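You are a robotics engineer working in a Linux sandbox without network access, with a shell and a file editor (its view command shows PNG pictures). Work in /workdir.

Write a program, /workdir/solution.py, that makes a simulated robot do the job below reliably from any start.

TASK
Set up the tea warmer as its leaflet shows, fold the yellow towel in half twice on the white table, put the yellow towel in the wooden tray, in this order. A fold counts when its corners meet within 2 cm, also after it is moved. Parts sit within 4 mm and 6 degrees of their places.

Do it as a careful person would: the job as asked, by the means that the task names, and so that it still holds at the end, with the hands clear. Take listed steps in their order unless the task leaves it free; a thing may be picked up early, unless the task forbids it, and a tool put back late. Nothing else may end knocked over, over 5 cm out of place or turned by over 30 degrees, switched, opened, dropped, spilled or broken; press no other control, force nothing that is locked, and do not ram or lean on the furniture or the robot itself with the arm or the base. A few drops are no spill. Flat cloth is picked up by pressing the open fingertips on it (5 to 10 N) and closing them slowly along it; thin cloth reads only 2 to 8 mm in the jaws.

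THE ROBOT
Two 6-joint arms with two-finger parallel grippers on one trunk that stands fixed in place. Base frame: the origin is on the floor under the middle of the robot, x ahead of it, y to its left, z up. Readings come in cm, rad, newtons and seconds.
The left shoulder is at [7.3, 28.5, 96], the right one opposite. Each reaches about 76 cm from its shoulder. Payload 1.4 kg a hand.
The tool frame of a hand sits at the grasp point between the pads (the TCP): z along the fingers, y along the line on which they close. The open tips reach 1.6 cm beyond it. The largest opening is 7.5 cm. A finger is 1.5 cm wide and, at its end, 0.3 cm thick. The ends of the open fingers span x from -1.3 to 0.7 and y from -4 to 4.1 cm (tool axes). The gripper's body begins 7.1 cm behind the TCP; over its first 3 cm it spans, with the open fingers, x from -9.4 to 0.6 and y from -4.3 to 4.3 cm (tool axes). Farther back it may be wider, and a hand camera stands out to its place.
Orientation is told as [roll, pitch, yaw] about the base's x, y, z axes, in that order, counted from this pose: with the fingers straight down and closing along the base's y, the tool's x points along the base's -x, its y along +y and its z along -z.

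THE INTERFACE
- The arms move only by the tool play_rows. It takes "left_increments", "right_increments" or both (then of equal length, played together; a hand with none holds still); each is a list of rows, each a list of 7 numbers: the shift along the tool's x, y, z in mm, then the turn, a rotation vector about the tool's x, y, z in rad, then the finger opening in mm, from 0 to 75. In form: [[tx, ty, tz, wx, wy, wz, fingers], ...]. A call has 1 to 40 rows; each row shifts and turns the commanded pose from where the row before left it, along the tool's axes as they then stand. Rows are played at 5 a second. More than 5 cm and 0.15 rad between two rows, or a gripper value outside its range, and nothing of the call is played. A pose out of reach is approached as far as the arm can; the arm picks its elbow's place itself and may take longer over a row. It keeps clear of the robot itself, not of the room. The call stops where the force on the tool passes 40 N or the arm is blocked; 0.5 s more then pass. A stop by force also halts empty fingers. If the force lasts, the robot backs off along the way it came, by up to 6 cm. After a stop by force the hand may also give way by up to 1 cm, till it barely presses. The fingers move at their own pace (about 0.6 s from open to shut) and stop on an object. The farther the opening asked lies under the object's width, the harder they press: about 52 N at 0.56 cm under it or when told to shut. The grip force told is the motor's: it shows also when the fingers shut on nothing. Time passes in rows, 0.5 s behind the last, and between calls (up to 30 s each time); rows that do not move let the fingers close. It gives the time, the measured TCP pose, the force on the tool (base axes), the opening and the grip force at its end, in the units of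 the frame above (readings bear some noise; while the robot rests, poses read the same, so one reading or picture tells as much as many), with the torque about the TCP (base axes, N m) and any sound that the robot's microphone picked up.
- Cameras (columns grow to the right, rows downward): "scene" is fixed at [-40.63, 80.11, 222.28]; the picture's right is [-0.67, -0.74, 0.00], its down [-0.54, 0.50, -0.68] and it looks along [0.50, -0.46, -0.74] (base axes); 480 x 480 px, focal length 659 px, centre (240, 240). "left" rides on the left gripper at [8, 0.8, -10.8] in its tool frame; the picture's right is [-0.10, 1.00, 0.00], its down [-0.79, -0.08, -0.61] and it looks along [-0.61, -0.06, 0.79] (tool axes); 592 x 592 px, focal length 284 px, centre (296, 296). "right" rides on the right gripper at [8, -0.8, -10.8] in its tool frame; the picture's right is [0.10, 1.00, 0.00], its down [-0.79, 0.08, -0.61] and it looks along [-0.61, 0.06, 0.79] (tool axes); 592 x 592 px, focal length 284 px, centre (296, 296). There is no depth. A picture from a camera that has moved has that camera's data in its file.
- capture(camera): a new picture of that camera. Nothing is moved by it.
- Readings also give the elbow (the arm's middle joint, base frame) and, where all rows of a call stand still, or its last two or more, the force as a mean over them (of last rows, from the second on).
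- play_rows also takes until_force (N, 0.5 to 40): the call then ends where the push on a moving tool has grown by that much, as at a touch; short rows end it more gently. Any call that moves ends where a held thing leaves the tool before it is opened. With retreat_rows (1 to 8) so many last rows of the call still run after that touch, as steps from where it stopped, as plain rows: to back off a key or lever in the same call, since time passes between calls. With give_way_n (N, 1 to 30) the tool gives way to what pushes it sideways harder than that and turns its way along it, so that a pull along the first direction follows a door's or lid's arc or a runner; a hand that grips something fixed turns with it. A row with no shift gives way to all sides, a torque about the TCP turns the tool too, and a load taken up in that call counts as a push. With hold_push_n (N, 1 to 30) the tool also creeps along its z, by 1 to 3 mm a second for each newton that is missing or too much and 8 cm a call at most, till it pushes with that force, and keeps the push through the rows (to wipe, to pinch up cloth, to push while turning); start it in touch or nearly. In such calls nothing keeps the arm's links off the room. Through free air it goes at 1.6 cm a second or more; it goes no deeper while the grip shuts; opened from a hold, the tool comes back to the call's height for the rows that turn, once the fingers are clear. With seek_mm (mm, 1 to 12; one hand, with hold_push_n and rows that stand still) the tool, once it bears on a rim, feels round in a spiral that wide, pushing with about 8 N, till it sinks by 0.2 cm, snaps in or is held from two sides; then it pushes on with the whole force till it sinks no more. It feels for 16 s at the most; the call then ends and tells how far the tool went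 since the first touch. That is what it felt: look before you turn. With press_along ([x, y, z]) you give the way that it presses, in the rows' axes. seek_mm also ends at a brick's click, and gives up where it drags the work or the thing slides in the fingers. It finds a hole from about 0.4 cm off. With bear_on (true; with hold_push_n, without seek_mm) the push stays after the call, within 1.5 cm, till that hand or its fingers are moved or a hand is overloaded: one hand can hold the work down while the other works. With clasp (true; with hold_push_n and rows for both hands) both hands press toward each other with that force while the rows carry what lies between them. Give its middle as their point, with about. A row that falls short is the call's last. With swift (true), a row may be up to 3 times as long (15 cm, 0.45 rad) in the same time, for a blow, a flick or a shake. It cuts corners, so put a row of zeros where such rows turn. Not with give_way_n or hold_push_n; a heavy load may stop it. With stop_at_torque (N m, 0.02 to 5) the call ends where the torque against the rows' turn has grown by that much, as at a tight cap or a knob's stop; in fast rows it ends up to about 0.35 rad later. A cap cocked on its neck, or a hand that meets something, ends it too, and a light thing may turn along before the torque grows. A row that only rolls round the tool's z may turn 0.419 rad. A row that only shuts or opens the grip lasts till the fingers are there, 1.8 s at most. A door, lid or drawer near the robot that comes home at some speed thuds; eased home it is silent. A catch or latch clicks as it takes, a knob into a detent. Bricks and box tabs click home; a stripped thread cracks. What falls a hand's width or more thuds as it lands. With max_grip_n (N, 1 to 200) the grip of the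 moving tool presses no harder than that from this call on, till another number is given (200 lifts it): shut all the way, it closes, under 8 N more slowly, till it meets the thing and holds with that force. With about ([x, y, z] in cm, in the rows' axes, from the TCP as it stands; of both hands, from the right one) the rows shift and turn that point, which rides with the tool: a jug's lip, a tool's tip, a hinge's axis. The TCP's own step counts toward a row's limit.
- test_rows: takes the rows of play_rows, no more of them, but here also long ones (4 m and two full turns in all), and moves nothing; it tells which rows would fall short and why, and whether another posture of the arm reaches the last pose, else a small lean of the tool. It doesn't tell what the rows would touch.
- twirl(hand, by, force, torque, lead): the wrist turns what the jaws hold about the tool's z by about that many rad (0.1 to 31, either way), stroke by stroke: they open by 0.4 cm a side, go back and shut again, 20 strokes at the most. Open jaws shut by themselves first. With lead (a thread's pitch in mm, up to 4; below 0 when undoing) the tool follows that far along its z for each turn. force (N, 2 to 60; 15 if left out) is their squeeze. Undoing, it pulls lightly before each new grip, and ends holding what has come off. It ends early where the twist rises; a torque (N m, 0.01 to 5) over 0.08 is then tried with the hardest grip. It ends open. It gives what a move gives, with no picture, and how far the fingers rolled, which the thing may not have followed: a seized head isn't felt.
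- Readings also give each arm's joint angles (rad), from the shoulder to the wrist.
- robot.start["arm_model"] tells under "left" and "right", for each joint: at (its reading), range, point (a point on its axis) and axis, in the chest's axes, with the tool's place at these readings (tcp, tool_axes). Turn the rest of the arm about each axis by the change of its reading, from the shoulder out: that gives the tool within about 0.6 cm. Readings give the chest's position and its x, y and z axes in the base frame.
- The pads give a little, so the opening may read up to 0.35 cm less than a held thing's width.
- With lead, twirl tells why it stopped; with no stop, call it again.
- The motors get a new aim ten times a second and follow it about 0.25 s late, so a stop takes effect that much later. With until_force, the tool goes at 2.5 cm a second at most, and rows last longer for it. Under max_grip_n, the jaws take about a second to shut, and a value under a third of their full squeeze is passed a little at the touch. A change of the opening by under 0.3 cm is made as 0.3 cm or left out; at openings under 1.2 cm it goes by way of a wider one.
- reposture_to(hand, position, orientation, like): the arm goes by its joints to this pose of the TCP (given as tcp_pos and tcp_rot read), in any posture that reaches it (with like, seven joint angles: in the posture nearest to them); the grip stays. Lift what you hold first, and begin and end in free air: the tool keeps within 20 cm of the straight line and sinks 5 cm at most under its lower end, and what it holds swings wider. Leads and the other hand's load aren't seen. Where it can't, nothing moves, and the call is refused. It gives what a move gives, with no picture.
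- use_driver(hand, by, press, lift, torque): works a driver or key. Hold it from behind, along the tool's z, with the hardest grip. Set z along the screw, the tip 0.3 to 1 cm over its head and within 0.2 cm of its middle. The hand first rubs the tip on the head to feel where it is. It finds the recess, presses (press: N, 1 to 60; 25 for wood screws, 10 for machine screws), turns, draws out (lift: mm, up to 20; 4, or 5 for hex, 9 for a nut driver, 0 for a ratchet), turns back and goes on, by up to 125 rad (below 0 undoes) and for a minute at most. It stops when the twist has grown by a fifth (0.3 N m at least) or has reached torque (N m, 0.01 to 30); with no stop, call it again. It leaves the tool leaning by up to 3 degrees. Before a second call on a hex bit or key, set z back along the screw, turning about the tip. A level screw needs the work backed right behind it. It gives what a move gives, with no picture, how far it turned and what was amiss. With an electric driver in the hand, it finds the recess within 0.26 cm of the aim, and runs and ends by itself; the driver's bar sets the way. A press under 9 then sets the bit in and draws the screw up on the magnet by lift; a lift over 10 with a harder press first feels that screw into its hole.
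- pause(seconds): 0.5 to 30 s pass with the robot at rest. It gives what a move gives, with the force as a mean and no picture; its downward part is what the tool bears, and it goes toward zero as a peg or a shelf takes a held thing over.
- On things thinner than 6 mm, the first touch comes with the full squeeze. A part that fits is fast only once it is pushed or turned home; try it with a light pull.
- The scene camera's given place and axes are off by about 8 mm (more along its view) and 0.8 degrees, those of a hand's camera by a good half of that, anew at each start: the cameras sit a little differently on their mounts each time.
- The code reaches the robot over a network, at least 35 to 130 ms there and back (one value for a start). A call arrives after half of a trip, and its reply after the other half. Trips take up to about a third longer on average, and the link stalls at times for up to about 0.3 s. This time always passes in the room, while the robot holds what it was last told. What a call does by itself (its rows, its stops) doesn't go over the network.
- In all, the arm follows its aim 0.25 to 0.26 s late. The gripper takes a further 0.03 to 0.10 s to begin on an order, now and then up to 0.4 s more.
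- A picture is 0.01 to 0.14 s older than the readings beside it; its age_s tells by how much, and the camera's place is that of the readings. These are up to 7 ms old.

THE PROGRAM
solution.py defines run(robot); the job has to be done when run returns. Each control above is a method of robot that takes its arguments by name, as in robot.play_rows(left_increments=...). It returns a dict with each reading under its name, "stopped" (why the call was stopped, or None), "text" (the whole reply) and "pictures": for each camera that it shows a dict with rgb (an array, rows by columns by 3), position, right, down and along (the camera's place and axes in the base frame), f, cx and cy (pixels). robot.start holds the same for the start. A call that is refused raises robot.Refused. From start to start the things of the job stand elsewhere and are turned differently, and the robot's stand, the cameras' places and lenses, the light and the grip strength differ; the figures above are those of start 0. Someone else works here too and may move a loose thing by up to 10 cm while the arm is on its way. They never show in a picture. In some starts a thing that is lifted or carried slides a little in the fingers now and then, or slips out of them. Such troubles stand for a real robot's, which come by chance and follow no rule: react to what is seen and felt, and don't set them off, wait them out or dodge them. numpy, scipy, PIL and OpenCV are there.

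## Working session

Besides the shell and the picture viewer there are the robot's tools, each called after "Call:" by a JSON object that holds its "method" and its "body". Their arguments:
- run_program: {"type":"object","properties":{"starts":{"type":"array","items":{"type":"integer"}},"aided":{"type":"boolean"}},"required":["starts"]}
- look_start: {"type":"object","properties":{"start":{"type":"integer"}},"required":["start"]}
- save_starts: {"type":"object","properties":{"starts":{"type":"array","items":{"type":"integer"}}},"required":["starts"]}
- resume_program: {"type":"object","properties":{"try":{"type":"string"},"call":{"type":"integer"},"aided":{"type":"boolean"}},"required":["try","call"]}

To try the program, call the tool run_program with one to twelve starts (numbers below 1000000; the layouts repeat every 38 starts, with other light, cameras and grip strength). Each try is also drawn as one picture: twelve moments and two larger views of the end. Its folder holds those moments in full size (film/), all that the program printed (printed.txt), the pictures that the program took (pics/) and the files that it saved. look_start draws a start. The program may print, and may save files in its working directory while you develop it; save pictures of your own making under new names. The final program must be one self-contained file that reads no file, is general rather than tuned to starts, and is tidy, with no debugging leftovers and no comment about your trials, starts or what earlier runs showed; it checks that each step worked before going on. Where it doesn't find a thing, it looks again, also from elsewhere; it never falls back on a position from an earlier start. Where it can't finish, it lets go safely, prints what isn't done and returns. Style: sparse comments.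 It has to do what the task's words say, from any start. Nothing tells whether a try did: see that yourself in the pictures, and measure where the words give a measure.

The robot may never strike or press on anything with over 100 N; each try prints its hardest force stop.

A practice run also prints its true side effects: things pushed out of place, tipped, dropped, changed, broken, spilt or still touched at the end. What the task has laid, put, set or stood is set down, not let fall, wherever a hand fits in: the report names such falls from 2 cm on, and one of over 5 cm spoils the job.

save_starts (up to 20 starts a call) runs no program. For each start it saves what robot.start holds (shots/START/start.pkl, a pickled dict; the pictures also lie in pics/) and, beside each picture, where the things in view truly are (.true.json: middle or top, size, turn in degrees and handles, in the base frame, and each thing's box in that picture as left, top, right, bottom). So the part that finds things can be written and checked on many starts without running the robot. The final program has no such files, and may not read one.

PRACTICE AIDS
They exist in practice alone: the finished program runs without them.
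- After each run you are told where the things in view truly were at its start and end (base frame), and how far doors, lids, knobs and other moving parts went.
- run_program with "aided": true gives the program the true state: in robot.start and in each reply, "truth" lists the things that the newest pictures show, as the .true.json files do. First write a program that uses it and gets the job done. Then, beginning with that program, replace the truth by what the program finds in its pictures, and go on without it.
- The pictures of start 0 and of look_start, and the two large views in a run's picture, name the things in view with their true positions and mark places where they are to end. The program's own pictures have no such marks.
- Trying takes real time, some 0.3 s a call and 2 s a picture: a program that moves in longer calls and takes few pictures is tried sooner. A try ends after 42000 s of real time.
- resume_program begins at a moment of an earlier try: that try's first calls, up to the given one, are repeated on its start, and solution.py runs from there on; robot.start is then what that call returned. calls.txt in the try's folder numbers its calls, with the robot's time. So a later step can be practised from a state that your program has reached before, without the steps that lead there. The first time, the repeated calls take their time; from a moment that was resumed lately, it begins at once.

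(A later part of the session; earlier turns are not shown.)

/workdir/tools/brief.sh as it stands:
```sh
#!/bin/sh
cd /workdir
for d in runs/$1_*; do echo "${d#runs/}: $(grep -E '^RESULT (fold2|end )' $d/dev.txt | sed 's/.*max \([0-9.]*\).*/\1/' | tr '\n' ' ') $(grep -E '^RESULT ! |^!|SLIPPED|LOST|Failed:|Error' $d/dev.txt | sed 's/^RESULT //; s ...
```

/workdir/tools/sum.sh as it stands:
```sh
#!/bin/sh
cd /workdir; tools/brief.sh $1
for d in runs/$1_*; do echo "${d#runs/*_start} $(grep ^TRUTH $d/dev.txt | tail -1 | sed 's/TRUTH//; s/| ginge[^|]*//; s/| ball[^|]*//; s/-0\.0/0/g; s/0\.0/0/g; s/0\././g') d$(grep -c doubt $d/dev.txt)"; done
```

Call:
{"method": "run_program", "body": {"starts": [207,208,209,210,211,212,213,214,215,216,217,218], "aided": true}}

```text
start 207: the program ran to its end; ended at 532 s after 417 calls; force stops 0; side effects: none; picture: runs/112_start207/film.png
truly, at the start (base frame, cm): green tea warmer middle [49.0, -24.5, 76.5], turned -45.0 degrees; tealight middle [36.2, -28.6, 74.8], turned -100.0 degrees; cross grate middle [31.8, -36.2, 74.6], turned -49.0 degrees; green teapot middle [48.9, -47.0, 78.4], turned 180.0 degrees; ginger piece middle [40.6, -36.6, 74.8], turned -94.0 degrees; steel infuser middle [48.0, -35.9, 77.0], turned -90.0 degrees; blooming tea ball middle [34.3, -20.2, 76.0], turned -91.0 degrees; green teapot lid middle [34.2, -53.6, 75.9], turned -82.0 degrees; yellow towel middle [46.5, 2.9, 74.1], its own corners [[30.4, 21.2, 74.2], [31.6, -15.0, 74.3], [61.7, -14.9, 74.1], [60.5, 21.4, 74.1]], 100% lying open; white table top [51.5, -8.0, 74.0], turned -90.0 degrees; towel tray top [49.0, 33.2, 74.5], turned 2.0 degrees; little dish middle [34.3, -20.2, 74.6], turned -91.0 degrees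; teapot leaflet middle [68.9, -38.0, 85.4], turned -90.0 degrees; wooden tray middle [49.0, 33.2, 75.2], turned 2.0 degrees
truly, at the end (base frame, cm): green tea warmer middle [49.0, -24.5, 76.5], turned -45.0 degrees; tealight middle [48.9, -24.5, 75.4], turned -140.0 degrees; cross grate middle [49.1, -24.4, 78.8], turned -45.0 degrees; green teapot middle [48.9, -24.6, 83.8], turned -134.0 degrees; yellow towel middle [47.9, 33.7, 75.0], its own corners [[40.3, 24.7, 75.2], [40.5, 26.1, 74.6], [39.8, 26.2, 74.7], [40.1, 25.8, 74.9]], 27% lying open; white table top [51.5, -8.0, 74.0], turned -90.0 degrees; towel tray top [48.8, 33.0, 74.5], turned 2.0 degrees; little dish middle [34.3, -20.2, 74.6], turned -91.0 degrees; wooden tray middle [48.8, 33.0, 75.2], turned 2.0 degrees; lower tree half middle [40.5, -76.1, 78.7], turned -90.0 degrees; teapot leaflet middle [68.9, -38.0, 85.4], turned -90.0 degrees

start 208: the program ran to its end; ended at 559 s after 394 calls; force stops 0; side effects: none; picture: runs/112_start208/film.png
truly, at the start (base frame, cm): green tea warmer middle [54.0, -29.5, 76.5], turned -45.0 degrees; tealight middle [38.1, -34.3, 74.8], turned -101.0 degrees; cross grate middle [38.2, -42.5, 74.6], turned -43.0 degrees; green teapot middle [53.9, -52.0, 78.4], turned 180.0 degrees; ginger piece middle [39.4, -62.1, 74.8], turned -1.0 degrees; steel infuser middle [52.6, -41.0, 77.0], turned -89.0 degrees; blooming tea ball middle [37.0, -25.7, 76.0], turned -99.0 degrees; green teapot lid middle [48.6, -63.3, 75.9], turned 177.0 degrees; yellow towel middle [51.5, -2.1, 74.1], its own corners [[35.4, 16.2, 74.2], [36.6, -20.0, 74.3], [66.7, -19.9, 74.1], [65.5, 16.4, 74.1]], 100% lying open; white table top [56.5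, -13.0, 74.0], turned -90.0 degrees; towel tray top [53.9, 28.2, 74.5], turned 1.0 degrees; little dish middle [37.0, -25.7, 74.6], turned -99.0 degrees; gingerbread roof middle [31.5, -85.5, 75.2], turned 0.0 degrees; lower tree half middle [45.5, -81.1, 78.7], turned -90.0 degrees; gingerbread fence middle [40.5, -85.5, 76.9], turned -90.0 degrees; wooden tray middle [53.9, 28.2, 75.2], turned 1.0 degrees
truly, at the end (base frame, cm): green tea warmer middle [54.0, -29.5, 76.5], turned -45.0 degrees; tealight middle [53.9, -29.4, 75.4], turned -100.0 degrees; cross grate middle [53.9, -29.5, 78.8], turned -45.0 degrees; green teapot middle [53.9, -29.6, 83.8], turned -134.0 degrees; green teapot lid middle [54.1, -29.4, 89.6], turned -163.0 degrees; yellow towel middle [53.1, 28.6, 74.9], its own corners [[45.5, 19.8, 75.2], [45.5, 20.8, 74.6], [44.9, 20.9, 74.7], [45.3, 20.9, 75.0]], 27% lying open; white table top [56.5, -13.0, 74.0], turned -90.0 degrees; towel tray top [53.8, 28.2, 74.5], turned 1.0 degrees; little dish middle [37.0, -25.7, 74.6], turned -99.0 degrees; wooden tray middle [53.8, 28.2, 75.2], turned 1.0 degrees

start 209: the program ran to its end; ended at 563 s after 397 calls; force stops 0; side effects: none; picture: runs/112_start209/film.png
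truly, at the start (base frame, cm): green tea warmer middle [49.0, -24.5, 76.5], turned -45.0 degrees; tealight middle [48.2, -57.1, 74.8], turned 160.0 degrees; cross grate middle [32.6, -38.3, 74.6], turned -41.0 degrees; green teapot middle [48.9, -47.0, 78.4], turned 180.0 degrees; ginger piece middle [35.4, -28.5, 74.8], turned -111.0 degrees; steel infuser middle [48.2, -36.3, 77.0], turned -94.0 degrees; blooming tea ball middle [30.7, -19.0, 76.0], turned -80.0 degrees; green teapot lid middle [33.0, -53.8, 75.9], turned -116.0 degrees; yellow towel middle [46.5, 2.9, 74.1], its own corners [[30.4, 21.2, 74.2], [31.6, -15.0, 74.3], [61.7, -14.9, 74.1], [60.5, 21.4, 74.1]], 100% lying open; white table top [51.5, -8.0, 74.0], turned -90.0 degrees; towel tray top [45.4, 33.3, 74.5], turned 2.0 degrees; little dish middle [30.7, -19.0, 74.6], turned -80.0 degrees; wooden tray middle [45.4, 33.3, 75.2], turned 2.0 degrees
truly, at the end (base frame, cm): green tea warmer middle [49.0, -24.5, 76.5], turned -45.0 degrees; tealight middle [49.0, -24.6, 75.4], turned -149.0 degrees; cross grate middle [49.0, -24.6, 78.8], turned -45.0 degrees; green teapot middle [48.9, -24.6, 83.8], turned -134.0 degrees; green teapot lid middle [48.9, -24.4, 89.6], turned -96.0 degrees; yellow towel middle [44.2, 33.8, 75.0], its own corners [[35.8, 26.2, 75.4], [36.3, 26.4, 74.6], [35.5, 26.5, 74.7], [36.0, 26.1, 75.1]], 27% lying open; white table top [51.5, -8.0, 74.0], turned -90.0 degrees; towel tray top [45.4, 33.3, 74.5], turned 2.0 degrees; wooden tray middle [45.4, 33.3, 75.2], turned 2.0 degrees; little dish middle [30.7, -19.0, 74.6], turned -80.0 degrees; lower tree half middle [40.5, -76.1, 78.7], turned -90.0 degrees

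start 210: the program ran to its end; ended at 523 s after 399 calls; force stops 0; side effects: none; picture: runs/112_start210/film.png
truly, at the start (base frame, cm): green tea warmer middle [49.0, -24.5, 76.5], turned -45.0 degrees; tealight middle [35.3, -28.1, 74.8], turned -85.0 degrees; cross grate middle [33.1, -36.5, 74.6], turned -46.0 degrees; green teapot middle [48.5, -47.7, 78.4], turned 175.0 degrees; ginger piece middle [28.9, -22.1, 74.8], turned -73.0 degrees; steel infuser middle [48.0, -35.5, 77.0], turned -90.0 degrees; blooming tea ball middle [35.6, -18.7, 76.0], turned -88.0 degrees; green teapot lid middle [31.8, -56.0, 75.9], turned -143.0 degrees; yellow towel middle [46.5, 2.9, 74.1], its own corners [[30.4, 21.2, 74.2], [31.6, -15.0, 74.3], [61.7, -14.9, 74.1], [60.5, 21.4, 74.1]], 100% lying open; white table top [51.5, -8.0, 74.0], turned -90.0 degrees; towel tray top [45.2, 33.5, 74.5], turned 1.0 degrees; little dish middle [35.6, -18.7, 74.6], turned -88.0 degrees; wooden tray middle [45.2, 33.5, 75.2], turned 1.0 degrees; teapot leaflet middle [68.9, -38.0, 85.4], turned -90.0 degrees
truly, at the end (base frame, cm): green tea warmer middle [49.0, -24.5, 76.5], turned -45.0 degrees; tealight middle [49.1, -24.4, 75.4], turned -75.0 degrees; cross grate middle [49.0, -24.5, 78.8], turned -45.0 degrees; green teapot middle [49.0, -24.5, 83.8], turned -135.0 degrees; green teapot lid middle [48.9, -24.5, 89.6], turned -123.0 degrees; yellow towel middle [44.6, 34.0, 75.0], its own corners [[36.2, 26.0, 75.3], [37.4, 25.6, 74.6], [36.8, 25.9, 74.8], [36.6, 26.7, 75.0]], 26% lying open; white table top [51.5, -8.0, 74.0], turned -90.0 degrees; towel tray top [45.2, 33.3, 74.5], turned 1.0 degrees; wooden tray middle [45.2, 33.3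, 75.2], turned 1.0 degrees; little dish middle [35.6, -18.7, 74.6], turned -88.0 degrees; lower tree half middle [40.5, -76.1, 78.7], turned -90.0 degrees; teapot leaflet middle [68.9, -38.0, 85.4], turned -90.0 degrees

start 211: the program ran to its end; ended at 618 s after 490 calls; force stops 0; side effects: none; picture: runs/112_start211/film.png
truly, at the start (base frame, cm): green tea warmer middle [44.0, -34.5, 76.5], turned -45.0 degrees; tealight middle [30.9, -38.8, 74.8], turned -85.0 degrees; cross grate middle [28.5, -45.0, 74.6], turned -45.0 degrees; green teapot middle [43.1, -58.6, 78.4], turned 177.0 degrees; ginger piece middle [23.2, -43.4, 74.8], turned -89.0 degrees; steel infuser middle [43.0, -45.5, 77.0], turned -90.0 degrees; blooming tea ball middle [26.4, -30.9, 76.0], turned -97.0 degrees; green teapot lid middle [22.2, -63.9, 75.9], turned -162.0 degrees; yellow towel middle [41.5, -7.1, 74.1], its own corners [[25.4, 11.2, 74.2], [26.6, -25.0, 74.3], [56.7, -24.9, 74.1], [55.5, 11.4, 74.1]], 100% lying open; white table top [46.5, -18.0, 74.0], turned -90.0 degrees; towel tray top [40.1, 22.3, 74.5], turned -1.0 degrees; little dish middle [26.4, -30.9, 74.6], turned -97.0 degrees; wooden tray middle [40.1, 22.3, 75.2], turned -1.0 degrees
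truly, at the end (base frame, cm): green tea warmer middle [44.0, -34.5, 76.5], turned -45.0 degrees; tealight middle [44.1, -34.5, 75.4], turned -36.0 degrees; cross grate middle [44.1, -34.5, 78.8], turned -45.0 degrees; green teapot middle [43.9, -34.4, 83.8], turned -133.0 degrees; green teapot lid middle [44.0, -34.4, 89.6], turned -132.0 degrees; yellow towel middle [41.0, 22.8, 75.0], its own corners [[32.4, 15.9, 75.4], [33.3, 15.0, 74.6], [32.5, 15.2, 74.8], [32.6, 15.4, 75.1]], 26% lying open; white table top [46.5, -18.0, 74.0], turned -90.0 degrees; towel tray top [40.2, 22.1, 74.5], turned 0.0 degrees; little dish middle [26.4, -30.9, 74.6], turned -97.0 degrees; wooden tray middle [40.2, 22.1, 75.2], turned 0.0 degrees; teapot leaflet middle [63.9, -48.0, 85.4], turned -90.0 degrees

start 212: the program ran to its end; ended at 503 s after 388 calls; force stops 0; side effects: none; picture: runs/112_start212/film.png
truly, at the start (base frame, cm): green tea warmer middle [54.0, -19.5, 76.5], turned -45.0 degrees; tealight middle [41.2, -23.5, 74.8], turned -73.0 degrees; cross grate middle [39.0, -33.0, 74.6], turned -45.0 degrees; green teapot middle [51.4, -41.4, 78.4], turned -178.0 degrees; ginger piece middle [34.4, -24.6, 74.8], turned -89.0 degrees; steel infuser middle [53.0, -30.5, 77.0], turned -90.0 degrees; blooming tea ball middle [36.2, -15.0, 76.0], turned -100.0 degrees; green teapot lid middle [35.4, -53.2, 75.9], turned -179.0 degrees; yellow towel middle [51.5, 7.9, 74.1], its own corners [[35.4, 26.2, 74.2], [36.6, -10.0, 74.3], [66.7, -9.9, 74.1], [65.5, 26.4, 74.1]], 100% lying open; white table top [56.5, -3.0, 74.0], turned -90.0 degrees; towel tray top [51.6, 38.5, 74.5], turned -1.0 degrees; little dish middle [36.2,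 -15.0, 74.6], turned -100.0 degrees; lower tree half middle [45.5, -71.1, 78.7], turned -90.0 degrees; gingerbread roof middle [31.5, -75.5, 75.2], turned 0.0 degrees; wooden tray middle [51.6, 38.5, 75.2], turned -1.0 degrees; gingerbread fence middle [40.5, -75.5, 76.9], turned -90.0 degrees
truly, at the end (base frame, cm): green tea warmer middle [54.0, -19.5, 76.5], turned -45.0 degrees; tealight middle [54.0, -19.6, 75.4], turned -72.0 degrees; cross grate middle [54.0, -19.4, 78.8], turned -45.0 degrees; green teapot middle [54.1, -19.4, 83.8], turned -134.0 degrees; green teapot lid middle [53.9, -19.5, 89.6], turned -159.0 degrees; yellow towel middle [52.5, 38.7, 75.0], its own corners [[45.2, 29.7, 75.3], [45.0, 30.7, 74.6], [44.4, 30.7, 74.7], [45.0, 30.8, 75.0]], 27% lying open; white table top [56.5, -3.0, 74.0], turned -90.0 degrees; towel tray top [51.7, 38.4, 74.5], turned -1.0 degrees; wooden tray middle [51.7, 38.4, 75.2], turned -1.0 degrees; little dish middle [36.2, -15.0, 74.6], turned -100.0 degrees; lower tree half middle [45.5, -71.1, 78.7], turned -90.0 degrees; gingerbread roof middle [31.5, -75.5, 75.2], turned 0.0 degrees; gingerbread fence middle [40.5, -75.5, 76.9], turned -90.0 degrees

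start 213: the program ran to its end; ended at 546 s after 409 calls; force stops 0; side effects: none; picture: runs/112_start213/film.png
truly, at the start (base frame, cm): green tea warmer middle [49.0, -34.5, 76.5], turned -45.0 degrees; tealight middle [37.5, -38.0, 74.8], turned -90.0 degrees; cross grate middle [33.1, -49.4, 74.6], turned -54.0 degrees; green teapot middle [48.3, -56.3, 78.4], turned -178.0 degrees; ginger piece middle [31.1, -37.3, 74.8], turned -91.0 degrees; steel infuser middle [48.0, -45.5, 77.0], turned -90.0 degrees; blooming tea ball middle [33.0, -30.5, 76.0], turned -111.0 degrees; green teapot lid middle [36.1, -68.9, 75.9], turned 130.0 degrees; yellow towel middle [46.5, -7.1, 74.1], its own corners [[30.4, 11.2, 74.2], [31.6, -25.0, 74.3], [61.7, -24.9, 74.1], [60.5, 11.4, 74.1]], 100% lying open; white table top [51.5, -18.0, 74.0], turned -90.0 degrees; towel tray top [46.5, 23.5, 74.5], turned 0.0 degrees; little dish middle [33.0, -30.5, 74.6], turned -111.0 degrees; wooden tray middle [46.5, 23.5, 75.2], turned 0.0 degrees; lower tree half middle [40.5, -86.1, 78.7], turned -90.0 degrees; gingerbread roof middle [26.5, -90.5, 75.2], turned 0.0 degrees
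truly, at the end (base frame, cm): green tea warmer middle [49.0, -34.5, 76.5], turned -45.0 degrees; tealight middle [49.0, -34.4, 75.4], turned -80.0 degrees; cross grate middle [48.9, -34.5, 78.8], turned -45.0 degrees; green teapot middle [49.0, -34.4, 83.8], turned -134.0 degrees; green teapot lid middle [49.0, -34.4, 89.6], turned 140.0 degrees; yellow towel middle [45.9, 24.0, 75.0], its own corners [[37.3, 17.0, 75.4], [37.6, 17.2, 74.6], [36.7, 17.3, 74.7], [37.2, 16.7, 75.0]], 28% lying open; white table top [51.5, -18.0, 74.0], turned -90.0 degrees; towel tray top [46.5, 23.6, 74.5], turned 0.0 degrees; little dish middle [33.0, -30.5, 74.6], turned -111.0 degrees; wooden tray middle [46.5, 23.6, 75.2], turned 0.0 degrees

start 214: the program ran to its end; ended at 593 s after 444 calls; force stops 0; side effects: none; picture: runs/112_start214/film.png
truly, at the start (base frame, cm): green tea warmer middle [54.0, -24.5, 76.5], turned -45.0 degrees; tealight middle [40.3, -31.9, 74.8], turned -88.0 degrees; cross grate middle [38.0, -37.1, 74.6], turned -47.0 degrees; green teapot middle [52.9, -51.2, 78.4], turned -175.0 degrees; ginger piece middle [46.3, -40.3, 74.8], turned -57.0 degrees; steel infuser middle [58.0, -35.8, 77.0], turned -92.0 degrees; blooming tea ball middle [38.8, -18.8, 76.0], turned -90.0 degrees; green teapot lid middle [36.1, -55.4, 75.9], turned 52.0 degrees; yellow towel middle [51.5, 2.9, 74.1], its own corners [[35.4, 21.2, 74.2], [36.6, -15.0, 74.3], [66.7, -14.9, 74.1], [65.5, 21.4, 74.1]], 100% lying open; white table top [56.5, -8.0, 74.0], turned -90.0 degrees; towel tray top [53.1, 32.9, 74.5], turned -2.0 degrees; little dish middle [38.8, -18.8, 74.6], turned -90.0 degrees; wooden tray middle [53.1, 32.9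, 75.2], turned -2.0 degrees
truly, at the end (base frame, cm): green tea warmer middle [54.0, -24.5, 76.5], turned -45.0 degrees; cross grate middle [54.0, -24.5, 78.8], turned -45.0 degrees; green teapot middle [53.9, -24.6, 83.8], turned -134.0 degrees; green teapot lid middle [54.1, -24.5, 89.6], turned 72.0 degrees; yellow towel middle [52.8, 32.4, 75.0], its own corners [[44.1, 26.0, 75.4], [44.8, 25.0, 74.6], [43.8, 25.2, 74.7], [44.5, 25.1, 75.3]], 28% lying open; white table top [56.5, -8.0, 74.0], turned -90.0 degrees; towel tray top [53.1, 32.9, 74.5], turned -2.0 degrees; little dish middle [38.8, -18.8, 74.6], turned -90.0 degrees; wooden tray middle [53.1, 32.9, 75.2], turned -2.0 degrees

start 215: the program ran to its end; ended at 506 s after 382 calls; force stops 0; side effects: none; picture: runs/112_start215/film.png
truly, at the start (base frame, cm): green tea warmer middle [49.0, -19.5, 76.5], turned -45.0 degrees; tealight middle [32.9, -24.7, 74.8], turned -106.0 degrees; cross grate middle [32.4, -32.1, 74.6], turned -38.0 degrees; green teapot middle [48.9, -42.0, 78.4], turned 180.0 degrees; ginger piece middle [44.6, -53.3, 74.8], turned -104.0 degrees; steel infuser middle [50.6, -31.0, 77.0], turned -87.0 degrees; blooming tea ball middle [30.7, -16.9, 76.0], turned -85.0 degrees; green teapot lid middle [27.8, -50.5, 75.9], turned -32.0 degrees; yellow towel middle [46.5, 7.9, 74.1], its own corners [[30.4, 26.2, 74.2], [31.6, -10.0, 74.3], [61.7, -9.9, 74.1], [60.5, 26.4, 74.1]], 100% lying open; white table top [51.5, -3.0, 74.0], turned -90.0 degrees; towel tray top [46.3, 38.0, 74.5], turned -3.0 degrees; little dish middle [30.7, -16.9, 74.6], turned -85.0 degrees; lower tree half middle [40.5, -71.1, 78.7], turned -90.0 degrees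; gingerbread roof middle [26.5, -75.5, 75.2], turned 0.0 degrees; gingerbread fence middle [35.5, -75.5, 76.9], turned -90.0 degrees; gingerbread wall middle [45.5, -75.5, 78.4], turned -90.0 degrees
truly, at the end (base frame, cm): green tea warmer middle [49.0, -19.5, 76.5], turned -45.0 degrees; tealight middle [48.9, -19.6, 75.4], turned -96.0 degrees; cross grate middle [48.9, -19.5, 78.8], turned -45.0 degrees; green teapot middle [48.9, -19.5, 83.8], turned -133.0 degrees; green teapot lid middle [49.0, -19.6, 89.6], turned -2.0 degrees; yellow towel middle [45.8, 38.2, 74.9], its own corners [[37.9, 30.3, 75.3], [38.1, 30.1, 74.6], [37.3, 30.3, 74.8], [38.1, 30.9, 75.0]], 26% lying open; white table top [51.5, -3.0, 74.0], turned -90.0 degrees; towel tray top [46.3, 37.6, 74.5], turned -2.0 degrees; wooden tray middle [46.3, 37.6, 75.2], turned -2.0 degrees; little dish middle [30.7, -16.9, 74.6], turned -85.0 degrees; lower tree half middle [40.5, -71.1, 78.7], turned -90.0 degrees; gingerbread fence middle [35.5, -75.5, 76.9], turned -90.0 degrees; gingerbread roof middle [26.5, -75.5, 75.2], turned 0.0 degrees; gingerbread wall middle [45.5, -75.5, 78.4], turned -90.0 degrees

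start 216: the program ran to its end; ended at 570 s after 420 calls; force stops 0; side effects: none; picture: runs/112_start216/film.png
truly, at the start (base frame, cm): green tea warmer middle [56.6, -32.8, 76.5], turned -90.0 degrees; tealight middle [44.8, -34.7, 74.8], turned 80.0 degrees; cross grate middle [37.5, -50.4, 74.6], turned -46.0 degrees; green teapot middle [53.9, -57.0, 78.4], turned 180.0 degrees; ginger piece middle [43.0, -27.4, 74.8], turned 122.0 degrees; steel infuser middle [58.2, -44.5, 77.0], turned -84.0 degrees; blooming tea ball middle [36.4, -35.4, 76.0], turned -115.0 degrees; green teapot lid middle [37.9, -66.0, 75.9], turned -155.0 degrees; yellow towel middle [51.5, -7.1, 74.1], its own corners [[35.4, 11.2, 74.2], [36.6, -25.0, 74.3], [66.7, -24.9, 74.1], [65.5, 11.4, 74.1]], 100% lying open; white table top [56.5, -18.0, 74.0], turned -90.0 degrees; towel tray top [54.1, 23.6, 74.5], turned 0.0 degrees; little dish middle [36.4, -35.4, 74.6], turned -115.0 degrees; wooden tray middle [54.1, 23.6, 75.2], turned 0.0 degrees
truly, at the end (base frame, cm): green tea warmer middle [56.6, -32.8, 76.5], turned -90.0 degrees; tealight middle [56.6, -32.8, 75.4], turned 81.0 degrees; cross grate middle [56.7, -32.8, 78.8], turned -90.0 degrees; green teapot middle [56.6, -32.8, 83.8], turned -179.0 degrees; green teapot lid middle [56.6, -32.8, 89.6], turned -135.0 degrees; yellow towel middle [53.2, 23.5, 75.0], its own corners [[44.5, 16.5, 75.4], [45.5, 16.0, 74.6], [44.6, 16.2, 74.7], [44.7, 16.1, 75.1]], 27% lying open; white table top [56.5, -18.0, 74.0], turned -90.0 degrees; towel tray top [54.0, 23.4, 74.5], turned 0.0 degrees; little dish middle [36.4, -35.4, 74.6], turned -115.0 degrees; wooden tray middle [54.0, 23.4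, 75.2], turned 0.0 degrees

start 217: the program ran to its end; ended at 497 s after 382 calls; force stops 0; side effects: none; picture: runs/112_start217/film.png
truly, at the start (base frame, cm): green tea warmer middle [49.0, -19.5, 76.5], turned -45.0 degrees; tealight middle [36.9, -22.6, 74.8], turned -83.0 degrees; cross grate middle [32.0, -32.7, 74.6], turned -44.0 degrees; green teapot middle [48.9, -42.0, 78.4], turned 180.0 degrees; ginger piece middle [37.0, -16.4, 74.8], turned -102.0 degrees; steel infuser middle [48.5, -31.3, 77.0], turned -97.0 degrees; blooming tea ball middle [30.8, -15.3, 76.0], turned -84.0 degrees; green teapot lid middle [32.8, -49.8, 75.9], turned 138.0 degrees; yellow towel middle [46.5, 7.9, 74.1], its own corners [[30.4, 26.2, 74.2], [31.6, -10.0, 74.3], [61.7, -9.9, 74.1], [60.5, 26.4, 74.1]], 100% lying open; white table top [51.5, -3.0, 74.0], turned -90.0 degrees; towel tray top [43.4, 37.8, 74.5], turned 0.0 degrees; lower tree half middle [40.5, -71.1, 78.7], turned -90.0 degrees; wooden tray middle [43.4, 37.8, 75.2], turned 0.0 degrees; little dish middle [30.8, -15.3, 74.6], turned -84.0 degrees; gingerbread fence middle [35.5, -75.5, 76.9], turned -90.0 degrees; gingerbread roof middle [26.5, -75.5, 75.2], turned 0.0 degrees
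truly, at the end (base frame, cm): green tea warmer middle [49.0, -19.5, 76.5], turned -45.0 degrees; tealight middle [48.9, -19.5, 75.4], turned -84.0 degrees; cross grate middle [49.1, -19.5, 78.8], turned -45.0 degrees; green teapot middle [49.0, -19.4, 83.8], turned -134.0 degrees; green teapot lid middle [49.0, -19.5, 89.6], turned 168.0 degrees; yellow towel middle [42.6, 38.3, 75.0], its own corners [[33.7, 31.3, 75.2], [34.1, 31.3, 74.6], [33.3, 31.7, 74.8], [34.0, 32.0, 75.0]], 26% lying open; white table top [51.5, -3.0, 74.0], turned -90.0 degrees; towel tray top [43.4, 37.7, 74.5], turned 1.0 degrees; wooden tray middle [43.4, 37.7, 75.2], turned 1.0 degrees; little dish middle [30.8, -15.3, 74.6], turned -84.0 degrees; lower tree half middle [40.5, -71.1, 78.7], turned -90.0 degrees; gingerbread fence middle [35.5, -75.5, 76.9], turned -90.0 degrees; gingerbread roof middle [26.5, -75.5, 75.2], turned 0.0 degrees

start 218: the program ran to its end; ended at 488 s after 391 calls; force stops 0; side effects: none; picture: runs/112_start218/film.png
truly, at the start (base frame, cm): green tea warmer middle [52.1, -23.1, 76.5], turned -2.0 degrees; tealight middle [39.2, -28.3, 74.8], turned -104.0 degrees; cross grate middle [33.0, -36.8, 74.6], turned -38.0 degrees; green teapot middle [48.8, -46.8, 78.4], turned -179.0 degrees; ginger piece middle [40.3, -22.8, 74.8], turned -74.0 degrees; steel infuser middle [48.6, -35.1, 77.0], turned -87.0 degrees; blooming tea ball middle [32.7, -19.6, 76.0], turned -103.0 degrees; green teapot lid middle [33.0, -54.1, 75.9], turned -5.0 degrees; yellow towel middle [46.5, 2.9, 74.1], its own corners [[30.4, 21.2, 74.2], [31.6, -15.0, 74.3], [61.7, -14.9, 74.1], [60.5, 21.4, 74.1]], 100% lying open; white table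 top [51.5, -8.0, 74.0], turned -90.0 degrees; towel tray top [46.7, 33.0, 74.5], turned 2.0 degrees; little dish middle [32.7, -19.6, 74.6], turned -103.0 degrees; wooden tray middle [46.7, 33.0, 75.2], turned 2.0 degrees; teapot leaflet middle [68.9, -38.0, 85.4], turned -90.0 degrees
truly, at the end (base frame, cm): green tea warmer middle [52.1, -23.1, 76.5], turned -2.0 degrees; cross grate middle [52.1, -23.1, 78.8], turned -2.0 degrees; green teapot middle [52.0, -23.0, 83.8], turned 177.0 degrees; green teapot lid middle [52.1, -23.1, 89.6], turned 15.0 degrees; yellow towel middle [45.8, 33.6, 74.9], its own corners [[38.0, 25.4, 75.4], [38.0, 26.2, 74.6], [37.3, 26.3, 74.7], [37.9, 25.3, 75.1]], 28% lying open; white table top [51.5, -8.0, 74.0], turned -90.0 degrees; towel tray top [46.7, 33.1, 74.5], turned 2.0 degrees; wooden tray middle [46.7, 33.1, 75.2], turned 2.0 degrees; little dish middle [32.7, -19.6, 74.6], turned -103.0 degrees; lower tree half middle [40.5, -76.1, 78.7], turned -90.0 degrees; teapot leaflet middle [68.9, -38.0, 85.4], turned -90.0 degrees
```

```bash
cd /workdir && tools/sum.sh 112
```

```text
112_start207: 1.2 1.7  
112_start208: 1.0 1.3  
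112_start209: 1.0 1.0  
112_start210: 1.2 1.4   2 LOST infuser ;
112_start211: 1.1 1.5   1 ! pot shifted;
112_start212: 1.1 1.4  
112_start213: 1.1 1.0   1 ! pot shifted;
112_start214: 0.9 1.5  
112_start215: 1.0 1.0  
112_start216: 1.2 1.4  
112_start217: 0.8 0.9  
112_start218: 1.3 1.3  
207  teali:-.1,0,0 | grate:.1,.1,0 y0 | teapo:0,0,0 y1 | infus:0,.1,0 | lid:0,.1,.1 d0
208  teali:-.1,.1,0 | grate:-.1,0,0 y0 | teapo:0,0,0 y1 | infus:-.1,.1,0 | lid:.1,.1,.1 d0
209  teali:0,-.1,0 | grate:0,-.1,0 y0 | teapo:0,0,0 y1 | infus:-.1,-.1,0 | lid:-.1,.1,.1 d0
210  teali:.1,.1,0 | grate:0,0,0 y0 | teapo:.1,.1,0 y0 | infus:0,0,0 | lid:-.1,0,.1 d0
211  teali:.1,0,0 | grate:.1,0,0 y0 | teapo:0,.2,0 y2 | infus:.1,.1,0 | lid:0,.1,.1 d2
212  teali:0,-.1,0 | grate:0,.1,0 y0 | teapo:.2,.2,0 y1 | infus:0,.1,0 | lid:-.1,0,.1 d1
213  teali:0,.1,0 | grate:-.1,0,0 y0 | teapo:.1,.2,0 y1 | infus:.1,.2,0 | lid:0,.1,.1 d0
214  teali:-.1,.1,0 | grate:0,0,0 y0 | teapo:0,0,0 y1 | infus:.1,0,0 | lid:.1,0,.1 d0
215  teali:-.1,-.1,0 | grate:-.1,0,0 y0 | teapo:0,.1,0 y2 | infus:.1,0,0 | lid:0,-.1,.1 d0
216  teali:0,0,0 | grate:.1,0,0 y0 | teapo:.2,0,0 y1 | infus:.1,0,0 | lid:0,0,.1 d0
217  teali:-.1,0,0 | grate:.1,0,0 y0 | teapo:.1,.2,0 y1 | infus:.1,-.1,0 | lid:0,0,.1 d0
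218  teali:0,0,0 | grate:0,0,0 y0 | teapo:.1,.1,0 y-1 | infus:0,.1,0 | lid:0,0,.1 d0
```

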